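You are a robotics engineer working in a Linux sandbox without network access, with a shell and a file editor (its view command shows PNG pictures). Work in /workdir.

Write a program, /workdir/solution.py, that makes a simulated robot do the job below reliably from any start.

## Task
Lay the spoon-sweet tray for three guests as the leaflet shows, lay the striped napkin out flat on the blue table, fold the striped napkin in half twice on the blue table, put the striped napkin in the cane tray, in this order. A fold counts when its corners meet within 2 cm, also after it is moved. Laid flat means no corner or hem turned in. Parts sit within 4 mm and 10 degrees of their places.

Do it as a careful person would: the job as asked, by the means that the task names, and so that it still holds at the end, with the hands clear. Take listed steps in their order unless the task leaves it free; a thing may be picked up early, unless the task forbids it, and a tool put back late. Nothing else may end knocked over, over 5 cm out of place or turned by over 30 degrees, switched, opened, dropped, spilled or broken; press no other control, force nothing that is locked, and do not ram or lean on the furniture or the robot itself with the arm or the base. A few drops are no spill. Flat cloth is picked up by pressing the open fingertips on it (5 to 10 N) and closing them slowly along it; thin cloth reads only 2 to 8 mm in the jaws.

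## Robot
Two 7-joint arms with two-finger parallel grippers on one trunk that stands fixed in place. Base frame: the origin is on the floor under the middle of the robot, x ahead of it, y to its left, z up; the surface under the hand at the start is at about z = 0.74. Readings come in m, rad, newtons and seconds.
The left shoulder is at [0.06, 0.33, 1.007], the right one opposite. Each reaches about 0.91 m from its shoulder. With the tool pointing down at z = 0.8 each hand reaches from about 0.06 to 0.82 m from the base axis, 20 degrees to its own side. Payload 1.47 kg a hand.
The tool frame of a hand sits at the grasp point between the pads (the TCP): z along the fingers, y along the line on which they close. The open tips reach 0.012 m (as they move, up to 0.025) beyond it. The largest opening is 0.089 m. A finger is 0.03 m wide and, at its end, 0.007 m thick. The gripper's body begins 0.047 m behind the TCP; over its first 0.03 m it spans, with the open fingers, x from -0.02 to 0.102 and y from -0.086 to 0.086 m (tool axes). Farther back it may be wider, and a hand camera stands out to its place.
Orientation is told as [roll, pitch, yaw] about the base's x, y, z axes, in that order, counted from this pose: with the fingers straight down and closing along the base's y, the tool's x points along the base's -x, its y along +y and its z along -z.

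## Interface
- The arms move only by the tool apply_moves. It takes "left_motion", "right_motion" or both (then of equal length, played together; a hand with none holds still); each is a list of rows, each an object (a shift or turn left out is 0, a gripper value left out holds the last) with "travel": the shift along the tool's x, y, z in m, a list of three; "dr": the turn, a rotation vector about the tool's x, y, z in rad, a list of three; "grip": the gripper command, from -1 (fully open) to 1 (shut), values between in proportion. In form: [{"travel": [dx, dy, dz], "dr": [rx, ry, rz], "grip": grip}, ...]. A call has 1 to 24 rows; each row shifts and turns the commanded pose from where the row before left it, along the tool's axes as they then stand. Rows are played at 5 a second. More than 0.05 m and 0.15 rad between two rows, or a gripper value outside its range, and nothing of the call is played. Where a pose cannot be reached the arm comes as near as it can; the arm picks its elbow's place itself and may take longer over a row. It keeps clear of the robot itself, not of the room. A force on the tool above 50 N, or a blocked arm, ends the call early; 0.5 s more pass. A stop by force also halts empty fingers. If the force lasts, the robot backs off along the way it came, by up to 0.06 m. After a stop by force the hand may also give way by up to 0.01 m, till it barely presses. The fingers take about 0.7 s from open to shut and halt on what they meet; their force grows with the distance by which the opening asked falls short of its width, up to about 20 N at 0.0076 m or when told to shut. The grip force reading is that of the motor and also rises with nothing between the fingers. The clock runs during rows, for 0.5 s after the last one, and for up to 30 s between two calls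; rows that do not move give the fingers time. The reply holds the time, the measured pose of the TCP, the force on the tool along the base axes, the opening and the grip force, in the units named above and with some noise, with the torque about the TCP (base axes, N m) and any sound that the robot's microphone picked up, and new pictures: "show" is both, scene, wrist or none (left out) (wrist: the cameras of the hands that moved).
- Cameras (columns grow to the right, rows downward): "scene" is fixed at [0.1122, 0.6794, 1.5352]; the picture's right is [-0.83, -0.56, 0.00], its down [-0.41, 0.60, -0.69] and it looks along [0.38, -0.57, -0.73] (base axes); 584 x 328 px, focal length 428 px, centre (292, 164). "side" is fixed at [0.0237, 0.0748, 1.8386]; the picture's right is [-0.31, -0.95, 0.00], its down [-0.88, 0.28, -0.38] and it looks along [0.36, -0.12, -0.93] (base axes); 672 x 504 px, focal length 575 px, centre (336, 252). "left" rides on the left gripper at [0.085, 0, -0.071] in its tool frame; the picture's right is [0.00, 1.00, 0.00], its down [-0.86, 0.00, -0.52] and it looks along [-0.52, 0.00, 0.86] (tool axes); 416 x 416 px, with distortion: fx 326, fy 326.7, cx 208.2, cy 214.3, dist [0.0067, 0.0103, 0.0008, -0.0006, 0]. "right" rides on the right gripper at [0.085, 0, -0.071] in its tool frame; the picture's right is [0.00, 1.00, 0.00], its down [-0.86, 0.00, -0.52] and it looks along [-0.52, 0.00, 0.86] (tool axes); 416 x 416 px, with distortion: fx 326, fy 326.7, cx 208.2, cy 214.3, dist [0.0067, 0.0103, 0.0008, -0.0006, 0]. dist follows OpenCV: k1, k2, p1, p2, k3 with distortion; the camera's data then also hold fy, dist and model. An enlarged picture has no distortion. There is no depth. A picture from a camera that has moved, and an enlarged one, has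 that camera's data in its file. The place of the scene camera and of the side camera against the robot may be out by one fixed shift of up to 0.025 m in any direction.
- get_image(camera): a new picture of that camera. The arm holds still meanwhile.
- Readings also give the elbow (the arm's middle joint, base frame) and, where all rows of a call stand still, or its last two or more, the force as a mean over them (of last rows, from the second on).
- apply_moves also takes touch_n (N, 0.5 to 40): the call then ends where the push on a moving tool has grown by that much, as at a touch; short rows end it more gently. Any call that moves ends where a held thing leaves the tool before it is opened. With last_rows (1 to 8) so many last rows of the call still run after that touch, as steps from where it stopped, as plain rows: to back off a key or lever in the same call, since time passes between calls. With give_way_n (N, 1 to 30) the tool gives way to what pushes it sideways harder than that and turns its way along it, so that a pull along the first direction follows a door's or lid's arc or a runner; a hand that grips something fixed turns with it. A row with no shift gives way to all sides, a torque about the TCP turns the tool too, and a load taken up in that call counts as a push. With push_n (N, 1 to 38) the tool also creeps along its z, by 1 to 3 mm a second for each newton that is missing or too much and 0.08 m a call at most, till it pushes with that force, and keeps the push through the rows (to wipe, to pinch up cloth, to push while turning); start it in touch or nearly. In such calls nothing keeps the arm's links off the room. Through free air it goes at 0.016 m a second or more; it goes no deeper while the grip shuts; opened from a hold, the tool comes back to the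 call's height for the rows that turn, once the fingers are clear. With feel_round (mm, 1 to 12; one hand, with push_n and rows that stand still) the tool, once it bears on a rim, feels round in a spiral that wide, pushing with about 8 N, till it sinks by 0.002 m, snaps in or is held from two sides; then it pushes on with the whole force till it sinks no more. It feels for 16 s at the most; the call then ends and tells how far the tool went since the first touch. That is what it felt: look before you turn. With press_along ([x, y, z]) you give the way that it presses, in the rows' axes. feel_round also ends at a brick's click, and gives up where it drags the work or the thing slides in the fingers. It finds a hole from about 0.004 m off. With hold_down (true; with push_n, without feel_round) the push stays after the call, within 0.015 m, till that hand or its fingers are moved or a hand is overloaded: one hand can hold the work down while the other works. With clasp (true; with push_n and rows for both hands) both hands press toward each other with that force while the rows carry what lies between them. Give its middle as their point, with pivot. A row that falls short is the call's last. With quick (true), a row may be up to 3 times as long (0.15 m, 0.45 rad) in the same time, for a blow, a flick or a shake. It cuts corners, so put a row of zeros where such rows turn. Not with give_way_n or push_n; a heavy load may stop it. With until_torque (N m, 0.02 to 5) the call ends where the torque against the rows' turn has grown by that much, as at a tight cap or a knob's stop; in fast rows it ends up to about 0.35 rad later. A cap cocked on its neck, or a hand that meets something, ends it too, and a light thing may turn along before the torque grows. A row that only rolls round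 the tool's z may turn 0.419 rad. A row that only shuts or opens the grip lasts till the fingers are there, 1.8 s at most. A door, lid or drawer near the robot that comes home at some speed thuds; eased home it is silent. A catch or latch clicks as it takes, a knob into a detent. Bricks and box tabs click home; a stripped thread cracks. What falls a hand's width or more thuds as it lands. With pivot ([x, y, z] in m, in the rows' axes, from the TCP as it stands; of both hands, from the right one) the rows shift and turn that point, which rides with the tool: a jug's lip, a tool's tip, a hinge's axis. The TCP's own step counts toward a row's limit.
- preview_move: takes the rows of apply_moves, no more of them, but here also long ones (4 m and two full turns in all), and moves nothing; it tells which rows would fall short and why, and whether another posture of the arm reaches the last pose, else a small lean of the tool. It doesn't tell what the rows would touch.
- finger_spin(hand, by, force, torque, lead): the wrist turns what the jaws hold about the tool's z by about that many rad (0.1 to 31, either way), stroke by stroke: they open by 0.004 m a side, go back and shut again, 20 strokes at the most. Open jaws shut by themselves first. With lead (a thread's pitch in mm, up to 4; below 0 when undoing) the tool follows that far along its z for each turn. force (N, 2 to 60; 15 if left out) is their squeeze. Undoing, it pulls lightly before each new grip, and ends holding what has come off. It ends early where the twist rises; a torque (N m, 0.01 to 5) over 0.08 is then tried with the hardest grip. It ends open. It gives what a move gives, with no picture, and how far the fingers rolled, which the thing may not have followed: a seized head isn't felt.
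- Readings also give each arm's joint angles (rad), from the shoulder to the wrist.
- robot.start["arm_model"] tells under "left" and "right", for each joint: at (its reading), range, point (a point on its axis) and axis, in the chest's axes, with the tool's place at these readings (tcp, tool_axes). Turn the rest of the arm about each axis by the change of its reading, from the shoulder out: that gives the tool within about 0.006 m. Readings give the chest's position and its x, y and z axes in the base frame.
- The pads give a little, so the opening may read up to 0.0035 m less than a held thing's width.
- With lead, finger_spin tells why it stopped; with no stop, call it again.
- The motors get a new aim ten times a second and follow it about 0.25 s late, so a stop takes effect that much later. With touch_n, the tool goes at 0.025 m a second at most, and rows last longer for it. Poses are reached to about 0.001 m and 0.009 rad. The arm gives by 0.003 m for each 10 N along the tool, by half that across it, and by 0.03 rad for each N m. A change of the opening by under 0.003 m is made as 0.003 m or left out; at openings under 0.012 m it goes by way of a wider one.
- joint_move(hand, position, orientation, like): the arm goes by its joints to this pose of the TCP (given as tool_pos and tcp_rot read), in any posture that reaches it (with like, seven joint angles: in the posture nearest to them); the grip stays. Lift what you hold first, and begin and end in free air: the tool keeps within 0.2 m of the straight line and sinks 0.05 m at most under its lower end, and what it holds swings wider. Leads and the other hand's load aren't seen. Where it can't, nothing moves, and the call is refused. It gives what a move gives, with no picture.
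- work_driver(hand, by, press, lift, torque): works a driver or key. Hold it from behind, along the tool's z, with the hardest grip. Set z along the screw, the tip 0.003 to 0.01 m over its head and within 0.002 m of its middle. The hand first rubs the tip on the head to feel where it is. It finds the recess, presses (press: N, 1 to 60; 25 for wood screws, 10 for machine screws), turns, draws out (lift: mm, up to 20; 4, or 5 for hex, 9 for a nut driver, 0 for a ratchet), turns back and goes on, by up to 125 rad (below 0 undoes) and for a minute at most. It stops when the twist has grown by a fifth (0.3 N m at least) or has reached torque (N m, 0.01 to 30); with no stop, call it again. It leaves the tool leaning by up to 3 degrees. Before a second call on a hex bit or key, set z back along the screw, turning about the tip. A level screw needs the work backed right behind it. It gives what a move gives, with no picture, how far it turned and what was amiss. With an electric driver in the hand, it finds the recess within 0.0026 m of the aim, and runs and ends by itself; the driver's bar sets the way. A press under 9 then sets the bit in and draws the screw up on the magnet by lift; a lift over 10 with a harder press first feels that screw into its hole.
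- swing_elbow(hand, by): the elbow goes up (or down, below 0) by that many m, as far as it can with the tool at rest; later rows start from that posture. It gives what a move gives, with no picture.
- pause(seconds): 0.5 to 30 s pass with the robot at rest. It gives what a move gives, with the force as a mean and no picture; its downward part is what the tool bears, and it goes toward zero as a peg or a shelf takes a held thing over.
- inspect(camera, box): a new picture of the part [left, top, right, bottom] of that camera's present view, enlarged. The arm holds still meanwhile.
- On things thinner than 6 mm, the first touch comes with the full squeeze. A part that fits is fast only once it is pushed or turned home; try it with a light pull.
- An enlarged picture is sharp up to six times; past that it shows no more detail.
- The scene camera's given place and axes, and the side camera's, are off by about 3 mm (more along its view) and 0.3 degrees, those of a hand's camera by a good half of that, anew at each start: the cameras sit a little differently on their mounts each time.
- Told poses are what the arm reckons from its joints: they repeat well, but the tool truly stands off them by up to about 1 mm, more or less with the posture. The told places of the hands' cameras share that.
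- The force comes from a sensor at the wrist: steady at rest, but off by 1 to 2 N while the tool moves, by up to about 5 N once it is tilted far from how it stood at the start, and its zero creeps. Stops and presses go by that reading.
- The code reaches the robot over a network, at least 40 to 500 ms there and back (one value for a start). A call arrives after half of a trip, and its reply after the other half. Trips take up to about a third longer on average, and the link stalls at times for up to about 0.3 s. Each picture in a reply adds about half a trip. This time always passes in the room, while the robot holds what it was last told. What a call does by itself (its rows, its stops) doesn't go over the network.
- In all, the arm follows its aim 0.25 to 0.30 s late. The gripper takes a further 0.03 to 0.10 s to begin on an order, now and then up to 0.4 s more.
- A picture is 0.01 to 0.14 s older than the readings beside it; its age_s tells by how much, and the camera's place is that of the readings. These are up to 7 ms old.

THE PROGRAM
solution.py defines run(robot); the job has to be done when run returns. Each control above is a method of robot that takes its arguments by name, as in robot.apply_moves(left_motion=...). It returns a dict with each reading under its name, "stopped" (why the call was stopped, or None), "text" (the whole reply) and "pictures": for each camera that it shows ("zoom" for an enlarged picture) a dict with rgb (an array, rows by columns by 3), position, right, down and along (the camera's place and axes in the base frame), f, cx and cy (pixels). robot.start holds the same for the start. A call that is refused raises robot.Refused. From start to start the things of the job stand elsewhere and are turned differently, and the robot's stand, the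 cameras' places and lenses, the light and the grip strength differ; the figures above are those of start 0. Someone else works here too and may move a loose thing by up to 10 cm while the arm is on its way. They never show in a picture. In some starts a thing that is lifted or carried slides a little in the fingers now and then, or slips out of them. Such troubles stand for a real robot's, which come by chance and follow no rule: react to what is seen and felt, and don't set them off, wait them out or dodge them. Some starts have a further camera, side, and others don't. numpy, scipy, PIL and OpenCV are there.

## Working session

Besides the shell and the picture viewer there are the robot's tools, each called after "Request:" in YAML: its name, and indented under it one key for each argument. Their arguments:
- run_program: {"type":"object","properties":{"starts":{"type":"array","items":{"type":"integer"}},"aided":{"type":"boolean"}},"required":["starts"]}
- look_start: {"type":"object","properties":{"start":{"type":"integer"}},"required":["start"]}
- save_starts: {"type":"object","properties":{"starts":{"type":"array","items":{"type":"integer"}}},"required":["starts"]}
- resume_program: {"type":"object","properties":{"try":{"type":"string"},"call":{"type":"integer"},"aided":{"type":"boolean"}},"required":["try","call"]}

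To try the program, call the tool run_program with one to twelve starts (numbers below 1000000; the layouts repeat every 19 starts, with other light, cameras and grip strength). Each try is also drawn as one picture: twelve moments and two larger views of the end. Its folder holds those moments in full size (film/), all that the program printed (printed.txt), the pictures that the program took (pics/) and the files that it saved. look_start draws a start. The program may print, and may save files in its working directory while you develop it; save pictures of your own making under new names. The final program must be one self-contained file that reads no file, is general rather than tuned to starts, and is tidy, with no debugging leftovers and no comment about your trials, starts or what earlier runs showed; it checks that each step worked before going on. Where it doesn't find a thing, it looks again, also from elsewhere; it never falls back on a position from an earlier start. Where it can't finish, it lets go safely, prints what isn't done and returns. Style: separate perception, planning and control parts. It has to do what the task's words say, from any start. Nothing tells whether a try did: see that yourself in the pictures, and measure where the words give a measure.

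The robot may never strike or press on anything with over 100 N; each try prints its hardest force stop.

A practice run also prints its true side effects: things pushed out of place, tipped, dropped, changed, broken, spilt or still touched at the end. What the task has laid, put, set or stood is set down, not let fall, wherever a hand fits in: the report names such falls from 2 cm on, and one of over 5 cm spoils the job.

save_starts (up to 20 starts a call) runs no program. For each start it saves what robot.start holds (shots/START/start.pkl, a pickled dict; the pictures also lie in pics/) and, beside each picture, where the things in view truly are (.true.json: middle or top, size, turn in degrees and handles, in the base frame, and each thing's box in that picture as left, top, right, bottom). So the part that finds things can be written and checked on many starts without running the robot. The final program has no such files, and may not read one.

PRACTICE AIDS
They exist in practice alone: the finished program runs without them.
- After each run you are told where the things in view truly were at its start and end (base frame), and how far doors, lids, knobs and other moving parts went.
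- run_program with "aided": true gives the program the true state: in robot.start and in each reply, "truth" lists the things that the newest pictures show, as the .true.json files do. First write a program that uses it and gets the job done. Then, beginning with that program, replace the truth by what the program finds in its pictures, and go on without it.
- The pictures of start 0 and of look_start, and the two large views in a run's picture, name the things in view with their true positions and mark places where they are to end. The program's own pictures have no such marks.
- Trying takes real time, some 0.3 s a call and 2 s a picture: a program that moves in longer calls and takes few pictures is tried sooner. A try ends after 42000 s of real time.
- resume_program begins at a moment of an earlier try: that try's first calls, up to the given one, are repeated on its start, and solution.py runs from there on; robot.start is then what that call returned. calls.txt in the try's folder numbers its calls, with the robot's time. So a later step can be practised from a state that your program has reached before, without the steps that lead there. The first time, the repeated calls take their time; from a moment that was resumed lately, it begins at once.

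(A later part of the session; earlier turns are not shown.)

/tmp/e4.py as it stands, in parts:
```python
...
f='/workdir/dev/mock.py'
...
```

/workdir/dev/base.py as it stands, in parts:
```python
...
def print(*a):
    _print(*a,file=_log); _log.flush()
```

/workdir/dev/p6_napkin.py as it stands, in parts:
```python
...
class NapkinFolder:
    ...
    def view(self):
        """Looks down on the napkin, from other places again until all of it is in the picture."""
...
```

```bash
cd /workdir/dev; cat > t45.py <<'E'
# wipes: nearest true corner before/after (z, distance to diagonal opposite, neighbours)
import sys,re,glob,ast,numpy as np
for pat in sys.argv[1:]:
  for d in sorted(glob.glob('/workdir/runs/'+pat)):
    C0=None; w=None
    for l in open(d+'/log.txt'):
        m=re.match(r'  #\d+ pic right look<view.*?(\[\[.*\]\])',l)
        if m:
            C=np.array(ast.literal_eval(m[1]))
            if w is not None:
                i=np.linalg.norm(C0[:,:2]-w,axis=1).argmin(); f=lambda C:'z%2.0f diag%3.0f nb %3.0f %3.0f'%(1000*C[i,2]-740,*[1000*np.linalg.norm((C[i]-C[(i+k)%4])[:2]) for k in (2,1,3)])
                print(d[-12:],l.split()[0],'c%d off%3.0f'%(i,1000*np.linalg.norm(C0[i,:2]-w)),f(C0),'->',f(C)); w=None
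            C0=C
        if l.startswith('WIPE'):
            m=re.search(r'xy=array\(\[\s*(\S+?)\s*,\s*(\S+?)\s*\]',l)
            if m: w=np.array([float(m[1]),float(m[2])])
E
python3 t45.py '036*' '045*' '054*' | awk '$4 ~ /off/ || 1' | head -150
```

```text
036_start221 #120 c2 off 10 z 1 diag382 nb 266 270 -> z 1 diag381 nb 266 269
036_start221 #128 c2 off 10 z 1 diag381 nb 266 269 -> z 1 diag382 nb 266 269
036_start221 #136 c2 off  9 z 1 diag382 nb 266 269 -> z 1 diag382 nb 266 269
036_start221 #144 c3 off  9 z 1 diag373 nb 264 266 -> z 1 diag377 nb 270 265
036_start221 #234 c2 off  6 z 8 diag384 nb 274 268 -> z 1 diag386 nb 273 272
036_start221 #343 c1 off 22 z 1 diag364 nb 258 262 -> z 1 diag362 nb 256 262
036_start221 #351 c1 off 23 z 1 diag362 nb 256 262 -> z 1 diag362 nb 257 261
036_start221 #359 c1 off 22 z 1 diag362 nb 257 261 -> z 1 diag367 nb 262 263
036_start221 #367 c3 off  3 z 6 diag367 nb 267 267 -> z 7 diag369 nb 266 271
036_start221 #375 c3 off  2 z 7 diag369 nb 266 271 -> z 7 diag368 nb 265 271
036_start221 #383 c3 off  2 z 7 diag368 nb 265 271 -> z 6 diag372 nb 274 274
036_start221 #436 c1 off 19 z 9 diag373 nb 260 263 -> z11 diag381 nb 267 268
036_start221 #444 c1 off 11 z11 diag381 nb 267 268 -> z11 diag382 nb 268 270
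036_start221 #452 c1 off  8 z11 diag382 nb 268 270 -> z10 diag383 nb 269 271
036_start221 #671 c1 off 15 z11 diag352 nb 261 259 -> z 8 diag358 nb 266 263
036_start221 #679 c1 off 10 z 8 diag358 nb 266 263 -> z 8 diag357 nb 265 262
036_start221 #687 c1 off 10 z 8 diag357 nb 265 262 -> z 7 diag357 nb 265 262
036_start221 #695 c3 off 20 z 0 diag357 nb 260 261 -> z 1 diag358 nb 260 262
036_start221 #703 c3 off 20 z 1 diag358 nb 260 262 -> z 1 diag357 nb 259 259
036_start223 #202 c1 off 18 z 5 diag362 nb 251 260 -> z 8 diag365 nb 253 264
036_start223 #241 c1 off 15 z 8 diag371 nb 252 265 -> z 9 diag377 nb 256 270
036_start223 #249 c1 off  8 z 9 diag377 nb 256 270 -> z 8 diag379 nb 257 270
036_start223 #257 c1 off  7 z 8 diag379 nb 257 270 -> z 8 diag378 nb 258 269
036_start223 #390 c1 off 34 z12 diag308 nb 243 250 -> z13 diag324 nb 255 258
036_start223 #398 c1 off 16 z13 diag324 nb 255 258 -> z12 diag330 nb 257 265
036_start223 #406 c1 off  9 z12 diag330 nb 257 265 -> z12 diag331 nb 261 265
036_start223 #462 c1 off 29 z17 diag312 nb 248 251 -> z18 diag327 nb 256 263
036_start223 #470 c0 off 10 z 1 diag369 nb 263 231 -> z 1 diag369 nb 261 231
036_start223 #478 c0 off  8 z 1 diag369 nb 261 231 -> z 1 diag368 nb 260 230
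036_start223 #486 c2 off 10 z12 diag368 nb 239 256 -> z 8 diag381 nb 243 264
036_start223 #494 c2 off  4 z 8 diag381 nb 243 264 -> z 8 diag380 nb 242 263
036_start223 #502 c2 off  6 z 8 diag380 nb 242 263 -> z 8 diag381 nb 242 263
036_start223 #511 c3 off 52 z 1 diag319 nb 230 242 -> z 1 diag323 nb 236 241
036_start223 #519 c3 off 56 z 1 diag323 nb 236 241 -> z 1 diag322 nb 236 241
036_start223 #527 c3 off 55 z 1 diag322 nb 236 241 -> z 1 diag322 nb 236 241
036_start223 #586 c1 off 23 z 1 diag314 nb 247 251 -> z 1 diag316 nb 244 257
036_start223 #594 c1 off 26 z 1 diag316 nb 244 257 -> z 1 diag314 nb 242 257
036_start223 #602 c1 off 26 z 1 diag314 nb 242 257 -> z 1 diag313 nb 242 256
036_start223 #610 c2 off  9 z 1 diag381 nb 249 242 -> z 1 diag380 nb 246 244
036_start223 #618 c3 off 46 z 7 diag313 nb 239 246 -> z16 diag330 nb 250 255
036_start223 #626 c3 off 33 z16 diag330 nb 250 255 -> z22 diag333 nb 251 257
036_start223 #634 c3 off 30 z22 diag333 nb 251 257 -> z21 diag332 nb 250 254
036_start223 #690 c1 off 26 z13 diag333 nb 254 260 -> z17 diag338 nb 257 263
036_start223 #698 c1 off 23 z17 diag338 nb 257 263 -> z17 diag344 nb 261 267
036_start223 #706 c1 off 17 z17 diag344 nb 261 267 -> z17 diag344 nb 261 267
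036_start223 #714 c3 off 28 z 1 diag344 nb 255 245 -> z 1 diag343 nb 253 250
036_start223 #722 c3 off 30 z 1 diag343 nb 253 250 -> z 1 diag345 nb 255 249
036_start223 #730 c3 off 29 z 1 diag345 nb 255 249 -> z 1 diag344 nb 254 249
036_start224 #142 c0 off  6 z 7 diag388 nb 265 269 -> z 6 diag387 nb 264 268
036_start224 #150 c0 off  7 z 6 diag387 nb 264 268 -> z 5 diag391 nb 271 270
036_start224 #158 c1 off  1 z 7 diag375 nb 274 271 -> z 7 diag376 nb 276 270
036_start224 #166 c1 off  1 z 7 diag376 nb 276 270 -> z 8 diag378 nb 277 271
036_start224 #174 c1 off  1 z 8 diag378 nb 277 271 -> z 7 diag378 nb 277 271
036_start224 #229 c0 off  4 z 6 diag385 nb 271 273 -> z 5 diag385 nb 270 273
036_start224 #237 c1 off  3 z 7 diag381 nb 270 270 -> z 8 diag382 nb 274 270
036_start224 #245 c0 off  6 z 6 diag386 nb 270 272 -> z 6 diag386 nb 269 273
036_start224 #253 c0 off  6 z 6 diag386 nb 269 273 -> z 6 diag387 nb 271 271
036_start224 #261 c1 off  0 z 8 diag380 nb 273 271 -> z 8 diag383 nb 275 272
036_start224 #269 c1 off  2 z 8 diag383 nb 275 272 -> z 8 diag383 nb 275 272
036_start224 #483 c0 off  8 z 3 diag385 nb 270 255 -> z 3 diag385 nb 269 255
036_start224 #491 c0 off  9 z 3 diag385 nb 269 255 -> z 2 diag390 nb 274 257
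036_start224 #499 c3 off 25 z 0 diag357 nb 257 257 -> z 1 diag361 nb 260 260
036_start224 #507 c3 off 22 z 1 diag361 nb 260 260 -> z 1 diag360 nb 260 259
036_start224 #515 c3 off 22 z 1 diag360 nb 260 259 -> z 1 diag366 nb 261 263
036_start224 #606 c1 off 15 z 1 diag347 nb 261 257 -> z 1 diag347 nb 260 258
036_start224 #614 c1 off 15 z 1 diag347 nb 260 258 -> z 1 diag348 nb 261 259
036_start224 #622 c1 off 14 z 1 diag348 nb 261 259 -> z 1 diag352 nb 263 263
036_start224 #630 c3 off 23 z11 diag352 nb 259 260 -> z17 diag359 nb 263 266
036_start224 #638 c3 off 15 z17 diag359 nb 263 266 -> z14 diag374 nb 268 268
036_start224 #646 c3 off 13 z14 diag374 nb 268 268 -> z14 diag374 nb 269 268
036_start224 #751 c0 off 10 z 1 diag377 nb 254 268 -> z 1 diag379 nb 255 269
036_start224 #759 c1 off 10 z 1 diag374 nb 272 255 -> z 1 diag378 nb 275 257
036_start224 #767 c2 off  9 z 1 diag379 nb 270 275 -> z 3 diag383 nb 274 273
036_start224 #775 c3 off  4 z 7 diag377 nb 268 274 -> z 8 diag380 nb 270 274
036_start225 #169 c1 off 13 z12 diag373 nb 263 259 -> z10 diag377 nb 266 265
036_start225 #177 c1 off  9 z10 diag377 nb 266 265 -> z10 diag378 nb 267 266
036_start225 #361 c1 off 12 z10 diag368 nb 258 266 -> z 1 diag371 nb 267 263
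036_start225 #373 c1 off 14 z 1 diag371 nb 267 263 -> z 1 diag366 nb 265 259
036_start225 #381 c1 off 17 z 1 diag366 nb 265 259 -> z 1 diag364 nb 264 257
036_start225 #440 c1 off 13 z 7 diag369 nb 262 256 -> z 7 diag374 nb 267 262
036_start226 #490 c0 off  7 z 8 diag368 nb 256 272 -> z 7 diag367 nb 254 274
036_start226 #498 c0 off  6 z 7 diag367 nb 254 274 -> z 7 diag370 nb 257 274
036_start226 #506 c0 off  4 z 7 diag370 nb 257 274 -> z 7 diag370 nb 256 273
036_start226 #514 c1 off 21 z 1 diag354 nb 245 256 -> z 1 diag356 nb 248 256
036_start226 #522 c1 off 18 z 1 diag356 nb 248 256 -> z 1 diag356 nb 248 256
036_start226 #530 c1 off 20 z 1 diag356 nb 248 256 -> z 1 diag355 nb 247 255
036_start226 #538 c2 off 22 z16 diag370 nb 251 247 -> z13 diag387 nb 268 259
036_start226 #546 c2 off  8 z13 diag387 nb 268 259 -> z13 diag388 nb 269 261
036_start226 #554 c2 off  7 z13 diag388 nb 269 261 -> z13 diag387 nb 268 260
036_start226 #606 c1 off 19 z 7 diag363 nb 265 256 -> z12 diag371 nb 271 262
036_start226 #614 c1 off 10 z12 diag371 nb 271 262 -> z12 diag371 nb 271 262
036_start226 #622 c1 off 10 z12 diag371 nb 271 262 -> z10 diag372 nb 270 256
036_start226 #630 c0 off 11 z 1 diag385 nb 256 272 -> z 1 diag386 nb 258 271
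036_start226 #638 c0 off  8 z 1 diag386 nb 258 271 -> z 1 diag387 nb 260 271
036_start229 #228 c1 off  7 z 8 diag375 nb 252 269 -> z 8 diag378 nb 255 271
036_start229 #236 c1 off  6 z 8 diag378 nb 255 271 -> z 8 diag377 nb 253 270
036_start229 #244 c1 off  6 z 8 diag377 nb 253 270 -> z 8 diag377 nb 253 270
036_start229 #252 c2 off 33 z 1 diag355 nb 243 253 -> z 1 diag389 nb 269 273
036_start229 #433 c1 off 10 z 9 diag377 nb 268 263 -> z 9 diag379 nb 271 267
036_start229 #441 c1 off  7 z 9 diag379 nb 271 267 -> z 8 diag379 nb 271 266
036_start229 #449 c1 off  7 z 8 diag379 nb 271 266 -> z 9 diag380 nb 272 266
036_start229 #553 c1 off  6 z12 diag372 nb 263 266 -> z12 diag377 nb 268 265
036_start229 #561 c1 off  3 z12 diag377 nb 268 265 -> z10 diag378 nb 269 266
036_start229 #569 c1 off  2 z10 diag378 nb 269 266 -> z10 diag378 nb 270 265
036_start230 #156 c0 off  6 z 6 diag372 nb 270 269 -> z 1 diag384 nb 272 274
036_start230 #164 c1 off  2 z 6 diag380 nb 266 272 -> z 7 diag384 nb 273 272
036_start230 #172 c1 off  3 z 7 diag384 nb 273 272 -> z 6 diag384 nb 272 271
036_start230 #180 c1 off  3 z 6 diag384 nb 272 271 -> z 6 diag383 nb 272 270
036_start231 #126 c0 off  3 z 9 diag379 nb 249 267 -> z 7 diag384 nb 259 267
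036_start231 #134 c0 off  4 z 7 diag384 nb 259 267 -> z 7 diag383 nb 257 267
036_start231 #142 c0 off  3 z 7 diag383 nb 257 267 -> z 7 diag385 nb 259 267
036_start231 #150 c1 off 18 z10 diag357 nb 258 259 -> z 1 diag368 nb 263 263
036_start231 #158 c1 off 12 z 1 diag368 nb 263 263 -> z 1 diag370 nb 265 265
036_start231 #166 c1 off 14 z 1 diag370 nb 265 265 -> z 1 diag369 nb 264 266
036_start231 #174 c2 off 11 z 3 diag383 nb 268 264 -> z 2 diag384 nb 269 264
036_start231 #182 c2 off 10 z 2 diag384 nb 269 264 -> z 3 diag390 nb 275 267
036_start231 #287 c1 off 11 z 4 diag378 nb 258 273 -> z 2 diag381 nb 262 273
036_start231 #295 c2 off  9 z 2 diag381 nb 269 262 -> z 2 diag381 nb 268 262
036_start231 #303 c2 off  9 z 2 diag381 nb 268 262 -> z 2 diag379 nb 267 262
036_start231 #311 c2 off 10 z 2 diag379 nb 267 262 -> z 2 diag380 nb 268 261
036_start231 #496 c1 off 26 z 0 diag363 nb 258 256 -> z 1 diag383 nb 269 271
045_start232 #686 c3 off 44 z26 diag313 nb 235 244 -> z16 diag358 nb 268 263
045_start232 #694 c1 off 18 z 2 diag358 nb 264 258 -> z 1 diag359 nb 268 255
045_start232 #702 c1 off 15 z 1 diag359 nb 268 255 -> z 1 diag359 nb 267 254
045_start232 #752 c1 off 13 z 8 diag371 nb 264 262 -> z 1 diag368 nb 265 257
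045_start232 #778 c1 off 12 z 8 diag372 nb 269 260 -> z 3 diag371 nb 266 257
045_start232 #807 c1 off 10 z 5 diag376 nb 268 264 -> z 2 diag372 nb 269 258
045_start232 #836 c1 off 11 z 9 diag376 nb 270 262 -> z 3 diag376 nb 270 258
045_start233 #357 c3 off  9 z 2 diag367 nb 259 271 -> z 2 diag368 nb 262 271
045_start234 #625 c2 off106 z 1 diag385 nb 270 273 -> z 1 diag383 nb 272 269
045_start234 #773 c1 off  9 z 1 diag375 nb 265 271 -> z 1 diag258 nb 141 227
045_start234 #798 c1 off  8 z 1 diag377 nb 263 271 -> z 1 diag379 nb 267 268
045_start237 #598 c3 off 22 z 6 diag347 nb 251 258 -> z14 diag359 nb 257 265
045_start239 #414 c1 off  9 z11 diag374 nb 257 265 -> z 7 diag378 nb 259 266
045_start239 #568 c3 off 21 z 1 diag347 nb 255 255 -> z 1 diag356 nb 258 262
045_start239 #576 c1 off 14 z 8 diag356 nb 259 263 -> z 7 diag363 nb 264 267
045_start239 #605 c3 off 11 z 1 diag369 nb 264 269 -> z 1 diag376 nb 270 271
045_start239 #722 c3 off 34 z 2 diag336 nb 241 236 -> z 4 diag335 nb 243 235
045_start239 #752 c3 off 34 z 1 diag339 nb 249 236 -> z 4 diag337 nb 247 236
045_start239 #782 c3 off 34 z 3 diag339 nb 251 234 -> z 4 diag340 nb 249 238
045_start239 #812 c3 off 33 z 4 diag340 nb 252 236 -> z 3 diag341 nb 251 237
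045_start239 #843 c3 off 33 z 1 diag343 nb 248 237 -> z 4 diag343 nb 248 238
045_start239 #878 c3 off 31 z 1 diag347 nb 246 246 -> z 2 diag344 nb 244 244
045_start239 #886 c3 off 33 z 2 diag344 nb 244 244 -> z 3 diag346 nb 244 247
045_start239 #914 c3 off 35 z 1 diag350 nb 249 249 -> z 2 diag348 nb 248 248
045_start241 #626 c0 off 43 z 1 diag338 nb 251 223 -> z 1 diag364 nb 265 240
045_start241 #890 c1 off 36 z 1 diag332 nb 234 251 -> z 1 diag331 nb 235 248
045_start241 #962 c1 off 18 z 7 diag365 nb 262 256 -> z13 diag244 nb  94 176
045_start243 #695 c0 off 22 z18 diag367 nb 252 260 -> z12 diag380 nb 263 267
045_start243 #703 c2 off126 z 3 diag380 nb 264 270 -> z 3 diag379 nb 264 268Exception ignored on flushing sys.stdout:
BrokenPipeError: [Errno 32] Broken pipe
```

```bash
cd /workdir/dev; cat > t46.py <<'E'
# stows: true corners before/after, relative to spine direction
import sys,re,glob,ast,numpy as np
def E(C): return 1000*max(np.linalg.norm(a-b) for a in C for b in C)
for pat in sys.argv[1:]:
  for d in sorted(glob.glob('/workdir/runs/'+pat)):
    C=None; pre=None; vw=''
    for l in open(d+'/log.txt'):
        m=re.match(r'  #\d+ pic right .*?(\[\[.*\]\])',l)
        if m: C=np.array(ast.literal_eval(m[1]))
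        if l.startswith('SNAP view'): V=C; vw=' '.join(l.split()[5:10])
        if l.startswith('STOW'): pre=V; y=float(re.search(r' y(\S+)',l)[1]); xy=np.array(list(map(float,re.search(r'Line\((\S+) (\S+)',l).groups())))
        if l.startswith('PINCH'): pw=l.split()[1]
        if l.startswith('SNAP stowed') and pre is not None:
            a=np.array([np.cos(y),np.sin(y)]); b=np.array([-a[1],a[0]]); o=np.argsort(pre[:,2])
            print(d[-12:],vw,pw,'E%.0f -> %.0f'%(E(pre),E(C)),' pre z',np.round(pre[o,2]*1000-740).astype(int),'|',*['%4.0f %4.0f %2.0f|'%(1000*(c[:2]-xy)@a,1000*(c[:2]-xy)@b,1000*c[2]-740) for c in C[o]],l.split(None,3)[3][:90].strip())
E
python3 t46.py '02[7-9]*' '03*' '04*' '05*'; grep -n "BASKET" p2_perception.py | head; sed -n 1,80p p2_perception.py
```

```text
032_start174 box [142 145] d 6 r7.7 E31 -> 25  pre z [1 1 1 1] | -100  -63  6|  -81  -66  7|  -79  -49  6| -103  -58  6| (array([0.0556, 0.0682]), array([0.0103, 0.0095]))
032_start179 box [143 144] d 5 r4.9 E15 -> 8  pre z [1 2 4 8] |  -97   64 12|  -92   67  8|  -98   64 12|  -94   67 12| (array([0.0317, 0.0591]), array([-0.0026,  0.0207]))
033_start187 box [144 144] d 5 r3.8 E25 -> 32  pre z [ 1  3  7 15] | -104  -61  6| -102  -61 10|  -93  -60 14|  -74  -62 16| (array([0.0659, 0.0536]), array([ 0.021 , -0.0149]))
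033_start191 box [146 154] d 14 r8.4 E47 -> 37  pre z [1 2 2 3] |  -44  -69  7|  -58  -73  6|  -63  -36  8|  -81  -64 13| (array([0.0719, 0.0494]), array([-0.0014, -0.0097]))
034_start195 box [145 150] d 9 r8.0 E13 -> 37  pre z [1 2 2 4] | -112  -41 25|  -90  -19  6| -105  -50 11|  -88  -46 29| (array([0.0704, 0.0504]), array([-0.0248, -0.0111]))
034_start196 box [141 143] d 4 r4.3 E13 -> 51  pre z [ 1  6  9 10] | -106   51 20| -105   26 21|  -96   58 15|  -73   65 14| (array([0.0498, 0.0689]), array([-0.0175,  0.001 ]))
034_start198 box [143 144] d 4 r4.5 E28 -> 9  pre z [0 3 7 7] |  -75   70  5|  -77   73 10|  -76   66 13|  -78   73 13| (array([0.0691, 0.0525]), array([ 0.0039, -0.0125]))
034_start199 box [143 147] d 9 r4.8 E39 -> 49  pre z [ 1  6  7 32] | -105  -64  9|  -98  -58 15|  -99  -63 17|  -68  -47 37| (array([0.0642, 0.0488]), array([-0.0166, -0.015 ]))
034_start199 box [143 148] d 8 r5.2 E26 -> 17  pre z [ 1  3 20 24] |  -85  -49 10|  -88  -38  8|  -87  -45 15|  -87  -53 16| (array([0.0568, 0.0619]), array([0.0193, 0.0049]))
034_start200 box [143 148] d 8 r6.7 E31 -> 23  pre z [1 2 3 4] |  -84  -61  9|  -69  -78  8|  -82  -67 11|  -69  -72  8| (array([0.0564, 0.0656]), array([0.0155, 0.0042]))
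034_start202 box [142 142] d 5 r9.9 E12 -> 59  pre z [1 4 5 8] |  -80   -9  6|  -87  -66  7|  -93  -59  8|  -73  -68 11| (array([0.0511, 0.0684]), array([-0.0219,  0.003 ]))
034_start202 box [146 148] d 16 r11.2 E20 -> 20  pre z [1 2 2 4] |  -85   65  6|  -99   64  9|  -88   54  8|  -80   69 10| (array([0.0519, 0.0709]), array([-0.0231,  0.0006]))
034_start206 box [148 161] d 13 r3.1 E128 -> 140  pre z [ 1  1  2 16] |  -81  -79  6|  -83  -74  9|  -94   56 42| -122   41 24| (array([0.0626, 0.094 ]), array([-0.0169,  0.0203]))
045_start232 box [145 149] d 11 r6.0 E31 -> 28  pre z [1 1 2 4] |  -94   61 12|  -77   76 11|  -92   54 11|  -78   49  6| (array([0.0684, 0.0551]), array([-0.0132, -0.0056]))
045_start234 box [152 154] d 10 r4.3 E44 -> 29  pre z [ 0  2  9 14] | -105   46  5|  -89   70  6| -106   57 23|  -97   58 25| (array([0.07  , 0.0485]), array([-0.0256, -0.0184]))
045_start237 box [140 147] d 13 r4.3 E67 -> 74  pre z [1 1 1 1] |  -79  -68  6|  -46  -61  6| -104  -19 23|  -83  -25  7| (array([0.0493, 0.0729]), array([-0.0154,  0.0093]))
045_start239 box [143 144] d 5 r8.7 E26 -> 19  pre z [ 1  2  2 13] |  -75   70  6|  -82   76  7|  -88   63  9|  -77   66 23| (array([0.0627, 0.0583]), array([-0.0047, -0.0107]))
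045_start240 box [143 145] d 7 r8.9 E19 -> 24  pre z [1 5 5 7] |  -99  -61  6|  -94  -69 12|  -97  -62  9|  -78  -73 11| (array([0.0515, 0.0682]), array([-0.0244, -0.0003]))
045_start243 box [157 169] d 5 r5.5 E70 -> 60  pre z [1 1 4 4] | -104   55 10|  -91   70  6|  -68   86  9| -104   39  6| (array([0.0512, 0.073 ]), array([-0.0058,  0.0115]))
045_start243 box [141 146] d 11 r8.4 E38 -> 40  pre z [ 1  2  2 14] |  -92   58  6|  -72   54  7|  -52   56  6|  -74   74 14| (array([0.067 , 0.0585]), array([-0.011 , -0.0189]))
045_start250 box [144 145] d 6 r6.3 E22 -> 19  pre z [1 1 3 5] |  -87  -52  6|  -95  -67 15|  -91  -67  8|  -82  -69 13| (array([0.0513, 0.0642]), array([-0.0153,  0.0152]))
045_start250 box [143 143] d 4 r6.3 E16 -> 19  pre z [ 1  2  6 15] |  -90  -67  6|  -89  -70  7|  -86  -73 11|  -79  -62 20| (array([0.0667, 0.0541]), array([-0.0007, -0.0049]))
054_start252 box [143 147] d 7 r9.6 E15 -> 18  pre z [1 2 2 4] | -101  -62  6|  -97  -59  8|  -96  -58  9|  -84  -59  9| (array([0.0638, 0.0345]), array([-0.0138,  0.0039]))
054_start258 box [142 144] d 4 r6.0 E14 -> 56  pre z [1 1 1 8] |  -52  -53  7| -106  -65 10| -100  -61  7|  -72  -71  7| (array([0.0669, 0.0316]), array([-0.0223,  0.    ]))
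168:BASKET = Kind("cane tray", (0.095, 0.095), 0.0, 0.022, (0.35, 3.0), 0.5, np.pi / 2,
402:        self.basket = (best(BASKET, 0.003) or known[1:2])[0]


# ======================================================================================
# Perception
# ======================================================================================

BRIGHTNESS = np.array([1.0, 1.0, 1.0]) / 3
WARMTH = np.array([1.0, 0.0, -1.0])
TABLE_TINT = np.array([-0.27, 0.0, 0.03])


class View:
    """A hand camera's picture in log colours, with the table's colour as zero.
    `tint` stands in for that colour where the picture shows too little of the table."""

    def __init__(self, picture, hand, tool, opening, mount, tint=TABLE_TINT):
        self.picture, self.hand, self.tool = picture, hand, tool
        self.remount(mount)
        rgb = np.log(picture["rgb"].astype(np.float32) + 8)
        self.clear = np.ones(rgb.shape[:2], np.uint8)
        for side in (-1, 1):
            self.hide(tool.p + finger_corners(opening, side) @ tool.R.T)
        teal = rgb[..., 1] - rgb[..., 0]
        blue = (teal > 0.08) & (rgb[..., 2] - rgb[..., 0] > -0.08) & (self.clear > 0)
        if blue.sum() > 2000:
            table = np.median(rgb[blue & (teal > np.percentile(teal[blue], 75) - 0.08)], 0)
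        else:
            table = np.median(rgb[..., 1]) + tint
        self.colour, self.tint = (rgb - table).astype(np.float32), table - table[1]

    def remount(self, mount):
        """Corrects the told camera place by a shift and a turn in the camera's own axes."""
        told = np.array([self.picture[axis] for axis in ("right", "down", "along")]).T
        self.eye = np.array(self.picture["position"]) + told @ mount[:3]
        self.axes = told @ rotation(mount[3:])

    def project(self, points):
        """Pixel columns and rows of points; far outside the picture for points behind the camera."""
        p = self.picture
        local = (np.asarray(points, float) - self.eye) @ self.axes
        depth = np.maximum(local[..., 2], 1e-3)
        x, y = local[..., 0] / depth, local[..., 1] / depth
        k1, k2, p1, p2, _ = p.get("dist", np.zeros(5))
        r2 = np.minimum(x * x + y * y, 1.5)
        gain = 1 + k1 * r2 + k2 * r2 * r2
        x, y = x * gain + 2 * p1 * x * y + p2 * (r2 + 2 * x * x), y * gain + p1 * (r2 + 2 * y * y) + 2 * p2 * x * y
        uv = np.stack([p["cx"] + p["f"] * x, p["cy"] + p.get("fy", p["f"]) * y], -1) - 0.5
        return np.where(local[..., 2:] > 1e-3, np.clip(uv, -5000, 5000), -5000)

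    def hide(self, corners):
        """Marks the part of the picture that a body with these corners covers."""
        corners = corners[(corners - self.eye) @ self.axes[:, 2] > 0.01]
        if len(corners) > 2:
            cv2.fillConvexPoly(self.clear, cv2.convexHull(self.project(corners).round().astype(np.int32)), 0)

    def without(self, things):
        """The same view with all that these things cover hidden."""
        view = copy.copy(self)
        view.clear = self.clear.copy()
        for thing in things:
            view.hide(thing.corners(0.002))
        return view

    def sees(self, points):
        """The share of these points that is in sight."""
        return self.sample(np.reshape(points, (1, -1, 3)))[1].mean()

    def sample(self, points):
        """Colours at a two-dimensional array of points, and where they are in sight."""
        uv = self.project(points).astype(np.float32)
        colour = cv2.remap(self.colour, uv, None, cv2.INTER_LINEAR, borderMode=cv2.BORDER_REPLICATE)
        return colour, cv2.remap(self.clear, uv, None, cv2.INTER_NEAREST) > 0


def finger_corners(opening, side):
    tip = tip_length(opening)
    return np.array([[x, side * (opening / 2 + y), tip - z] for x in (-0.017, 0.017)
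                     for y, z in ((-0.001, -0.002), (0.009, -0.002), (-0.001, 0.045), (0.03, 0.045))])
```

```bash
cd /workdir/dev; for r in 054_start258 054_start252 034_start202; do echo == $r; awk '/^STOW/{on=1;n=0} on{print; n++} /^SNAP stowed/{if(on){exit}}' ../runs/$r/log.txt | cut -c1-230; done
```

```text
== 054_start258
STOW Line(0.369 -0.640 y0.19 s0.000 h0.010) 0.0185
  #522 t1094/1848 travel<come_over<pinch_up R P(0.3683 -0.2178 h0.0744 y1.36 l-0.00,-0.00) F[0.8,-0.2,1.2] w0.0600 g0
  #523 pic right look<come_over<pinch_up [[0.255,-0.263,0.741],[0.246,-0.254,0.741],[0.243,-0.26,0.741],[0.245,-0.257,0.748]] 0.26
  #524 t1095/1850 come_over<pinch_up<stow R P(0.3683 -0.2181 h0.0420 y1.37 l0.00,-0.00) F[1.1,0.2,1.2] w0.0600 g0
  #525 t1098/1854 touch_down<work_jaws<pinch_up R P(0.3684 -0.2184 h0.0235 y1.37 l0.00,-0.00) F[0.6,-0.1,2.9] w0.0600 g0 touch
  #526 t1101/1877 work_jaws<pinch_up<stow R P(0.3420 -0.2117 h0.0271 y1.37 l0.01,0.00) F[1.4,-0.3,11.5] w0.0060 g6
PINCH r6.0 0.0185 Style(opening=0.06, push=8, cover=1.0, inset=0.0, turn=0.0)
  #527 t1107/1908 trace<stow<fold_and_stow R P(0.2651 -0.5159 h0.1645 y1.63 l-0.01,-0.00) F[0.8,0.3,0.7] w0.0053 g4
  #528 t1110/1924 trace<stow<fold_and_stow R P(0.2303 -0.6665 h0.1649 y1.76 l-0.01,-0.00) F[0.6,0.3,0.9] w0.0053 g4
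  #529 pic right look<stow<fold_and_stow [[0.273,-0.718,0.761],[0.23,-0.714,0.755],[0.227,-0.711,0.764],[0.216,-0.727,0.799]] 0.11
   refresh cane tray [ 0.3511 -0.6436] [-0.      0.0002] 0.0003 0.3385
  #530 t1114/1951 trace<stow<fold_and_stow R P(0.3720 -0.6400 h0.0377 y1.77 l0.00,-0.00) F[0.8,0.7,6.0] w0.0060 g6
  #531 t1116/1963 touch_down<work_jaws<undo_pinches R P(0.3714 -0.6405 h0.0372 y1.77 l0.00,-0.00) F[1.4,0.5,3.5] w0.0060 g6 touch
  #532 t1117/1975 touch_down<work_jaws<undo_pinches R P(0.3711 -0.6400 h0.0372 y1.77 l0.00,-0.00) F[0.9,0.3,3.4] w0.0060 g6 touch
  #533 t1118/1984 touch_down<work_jaws<undo_pinches R P(0.3714 -0.6403 h0.0388 y1.77 l0.01,-0.01) F[0.9,1.3,5.3] w0.0043 g28 touch
  #534 t1121/1998 work_jaws<undo_pinches<stow R P(0.3998 -0.6339 h0.0389 y1.77 l-0.00,0.00) F[0.6,0.2,1.0] w0.0605 g0
  #535 t1123/2003 rise<undo_pinches<stow R P(0.3992 -0.6340 h0.1082 y1.77 l-0.00,0.00) F[0.9,0.4,0.7] w0.0600 g0
  #536 t1126/2005 travel<find_basket<stow R P(0.3343 -0.6272 h0.2322 y2.32 l0.24,-0.25) F[0.8,0.3,0.7] w0.0888 g0
  #537 pic right look<find_basket<stow [[0.328,-0.702,0.747],[0.277,-0.724,0.75],[0.282,-0.719,0.747],[0.312,-0.723,0.747]] 0.23
   refresh cane tray [ 0.3509 -0.6435] [-0.0002  0.0003] -0.0001 1.0
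SNAP stowed 537 (array([0.0669, 0.0316]), array([-0.0223,  0.    ]))
== 054_start252
STOW Line(0.607 -0.523 y0.37 s0.000 h0.010) 0.0234
  #401 t899/1420 travel<come_over<pinch_up R P(0.4054 -0.1669 h0.1302 y1.33 l0.00,-0.00) F[0.2,-0.3,-0.4] w0.0602 g0
  #402 pic right look<come_over<pinch_up [[0.288,-0.208,0.741],[0.278,-0.197,0.742],[0.279,-0.201,0.742],[0.284,-0.205,0.744]] 0.26
  #403 t901/1422 come_over<pinch_up<stow R P(0.4060 -0.1673 h0.0416 y1.33 l-0.01,0.00) F[0.1,-0.2,-0.5] w0.0602 g0
  #404 t903/1427 touch_down<work_jaws<pinch_up R P(0.4061 -0.1678 h0.0234 y1.33 l-0.01,0.00) F[0.3,0.2,1.2] w0.0602 g0 touch
  #405 t908/1454 work_jaws<pinch_up<stow R P(0.3796 -0.1600 h0.0274 y1.33 l-0.00,0.00) F[1.9,-0.3,7.2] w0.0096 g28
PINCH r9.6 0.0234 Style(opening=0.06, push=8, cover=1.0, inset=0.0, turn=0.0)
  #406 t913/1485 trace<stow<fold_and_stow R P(0.4481 -0.4614 h0.1625 y1.78 l0.01,-0.00) F[-0.2,0.3,-0.7] w0.0093 g27
  #407 t915/1494 trace<stow<fold_and_stow R P(0.4760 -0.5738 h0.1628 y1.95 l0.00,-0.00) F[0.5,-0.1,-0.4] w0.0093 g26
  #408 pic right look<stow<fold_and_stow [[0.499,-0.624,0.757],[0.485,-0.625,0.77],[0.483,-0.625,0.775],[0.48,-0.62,0.786]] 0.08
   refresh cane tray [ 0.5897 -0.5294] [-0.0001  0.0004] -0.0035 0.3385
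  #409 t920/1518 trace<stow<fold_and_stow R P(0.6077 -0.5224 h0.0349 y1.95 l0.00,-0.00) F[0.3,-0.2,-0.1] w0.0093 g27
  #410 t921/1527 touch_down<work_jaws<undo_pinches R P(0.6078 -0.5223 h0.0329 y1.95 l0.00,-0.00) F[0.3,0.1,0.9] w0.0093 g28 touch
  #411 t922/1537 touch_down<work_jaws<undo_pinches R P(0.6080 -0.5223 h0.0328 y1.95 l0.00,-0.00) F[0.3,-0.1,0.8] w0.0093 g27 touch
  #412 t924/1546 touch_down<work_jaws<undo_pinches R P(0.6083 -0.5224 h0.0328 y1.95 l0.00,-0.00) F[0.2,-0.1,1.0] w0.0093 g26 touch
  #413 t926/1562 work_jaws<undo_pinches<stow R P(0.6353 -0.5113 h0.0321 y1.95 l-0.00,-0.00) F[-0.5,-0.1,-0.2] w0.0595 g0
  #414 t928/1567 rise<undo_pinches<stow R P(0.6349 -0.5117 h0.1017 y1.95 l-0.00,-0.00) F[-0.2,0.0,-0.5] w0.0595 g0
  #415 t931/1569 travel<find_basket<stow R P(0.5675 -0.5218 h0.2330 y2.78 l0.32,-0.12) F[0.2,0.6,0.0] w0.0890 g0
  #416 pic right look<find_basket<stow [[0.535,-0.617,0.746],[0.538,-0.613,0.748],[0.539,-0.612,0.749],[0.55,-0.608,0.749]] 0.24
   refresh cane tray [ 0.5925 -0.5288] [0.0027 0.001 ] -0.0001 0.8958
SNAP stowed 416 (array([0.0638, 0.0345]), array([-0.0138,  0.0039]))
== 034_start202
STOW Line(0.447 -0.489 y0.17 s0.000 h0.010) 0.0306
  #424 t1015/3423 travel<come_over<pinch_up R P(0.4301 -0.0539 h0.1296 y1.57 l-0.01,-0.00) F[0.8,-0.2,0.3] w0.0598 g0
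  #425 pic right look<come_over<pinch_up [[0.325,-0.123,0.748],[0.328,-0.126,0.741],[0.318,-0.12,0.744],[0.319,-0.122,0.745]] 0.26
  #426 t1017/3425 come_over<pinch_up<stow R P(0.4302 -0.0551 h0.0421 y1.57 l-0.00,0.00) F[1.0,-0.2,0.6] w0.0598 g0
  #427 t1019/3429 touch_down<work_jaws<pinch_up R P(0.4311 -0.0547 h0.0232 y1.57 l-0.01,0.00) F[0.6,-0.2,1.6] w0.0598 g0 touch
  #428 t1022/3446 work_jaws<pinch_up<stow R P(0.4036 -0.0535 h0.0274 y1.56 l0.01,0.01) F[2.8,-0.7,7.1] w0.0099 g27
PINCH r9.9 0.0306 Style(opening=0.06, push=8, cover=1.0, inset=0.0, turn=0.0)
  #429 t1028/3469 trace<stow<fold_and_stow R P(0.3399 -0.3611 h0.1622 y1.68 l-0.01,-0.00) F[0.9,-0.3,0.1] w0.0095 g25
  #430 t1030/3478 trace<stow<fold_and_stow R P(0.3111 -0.5143 h0.1630 y1.74 l-0.01,-0.00) F[0.7,-0.5,0.4] w0.0095 g25
  #431 pic right look<stow<fold_and_stow [[0.311,-0.586,0.805],[0.332,-0.537,0.771],[0.315,-0.58,0.786],[0.302,-0.578,0.784]] 0.1
   refresh cane tray [ 0.429  -0.4926] [ 0.     -0.0003] 0.0006 0.3385
  #432 t1034/3500 trace<stow<fold_and_stow R P(0.4477 -0.4874 h0.0356 y1.74 l0.00,-0.00) F[1.1,-0.5,1.1] w0.0095 g26
  #433 t1035/3510 touch_down<work_jaws<undo_pinches R P(0.4487 -0.4879 h0.0339 y1.74 l0.00,-0.00) F[0.8,-0.5,1.3] w0.0095 g26 touch
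  #434 t1036/3518 touch_down<work_jaws<undo_pinches R P(0.4489 -0.4875 h0.0334 y1.74 l0.00,-0.00) F[0.7,-0.3,1.3] w0.0095 g25 touch
  #435 t1038/3527 touch_down<work_jaws<undo_pinches R P(0.4487 -0.4874 h0.0329 y1.74 l0.00,-0.00) F[1.0,-0.5,2.3] w0.0095 g25 touch
  #436 t1040/3543 work_jaws<undo_pinches<stow R P(0.4779 -0.4827 h0.0323 y1.74 l-0.00,-0.00) F[0.7,-0.1,0.4] w0.0605 g0
  #437 t1041/3547 rise<undo_pinches<stow R P(0.4767 -0.4833 h0.1026 y1.74 l-0.00,-0.00) F[0.9,-0.5,0.4] w0.0605 g0
  #438 t1044/3550 travel<find_basket<stow R P(0.4073 -0.4821 h0.2319 y2.72 l0.32,-0.14) F[0.9,0.8,0.7] w0.0884 g0
  #439 pic right look<find_basket<stow [[0.386,-0.568,0.751],[0.37,-0.511,0.746],[0.372,-0.569,0.747],[0.365,-0.563,0.748]] 0.24
   refresh cane tray [ 0.4328 -0.4916] [0.0038 0.0006] -0.0013 1.0
SNAP stowed 439 (array([0.0511, 0.0684]), array([-0.0219,  0.003 ]))
```

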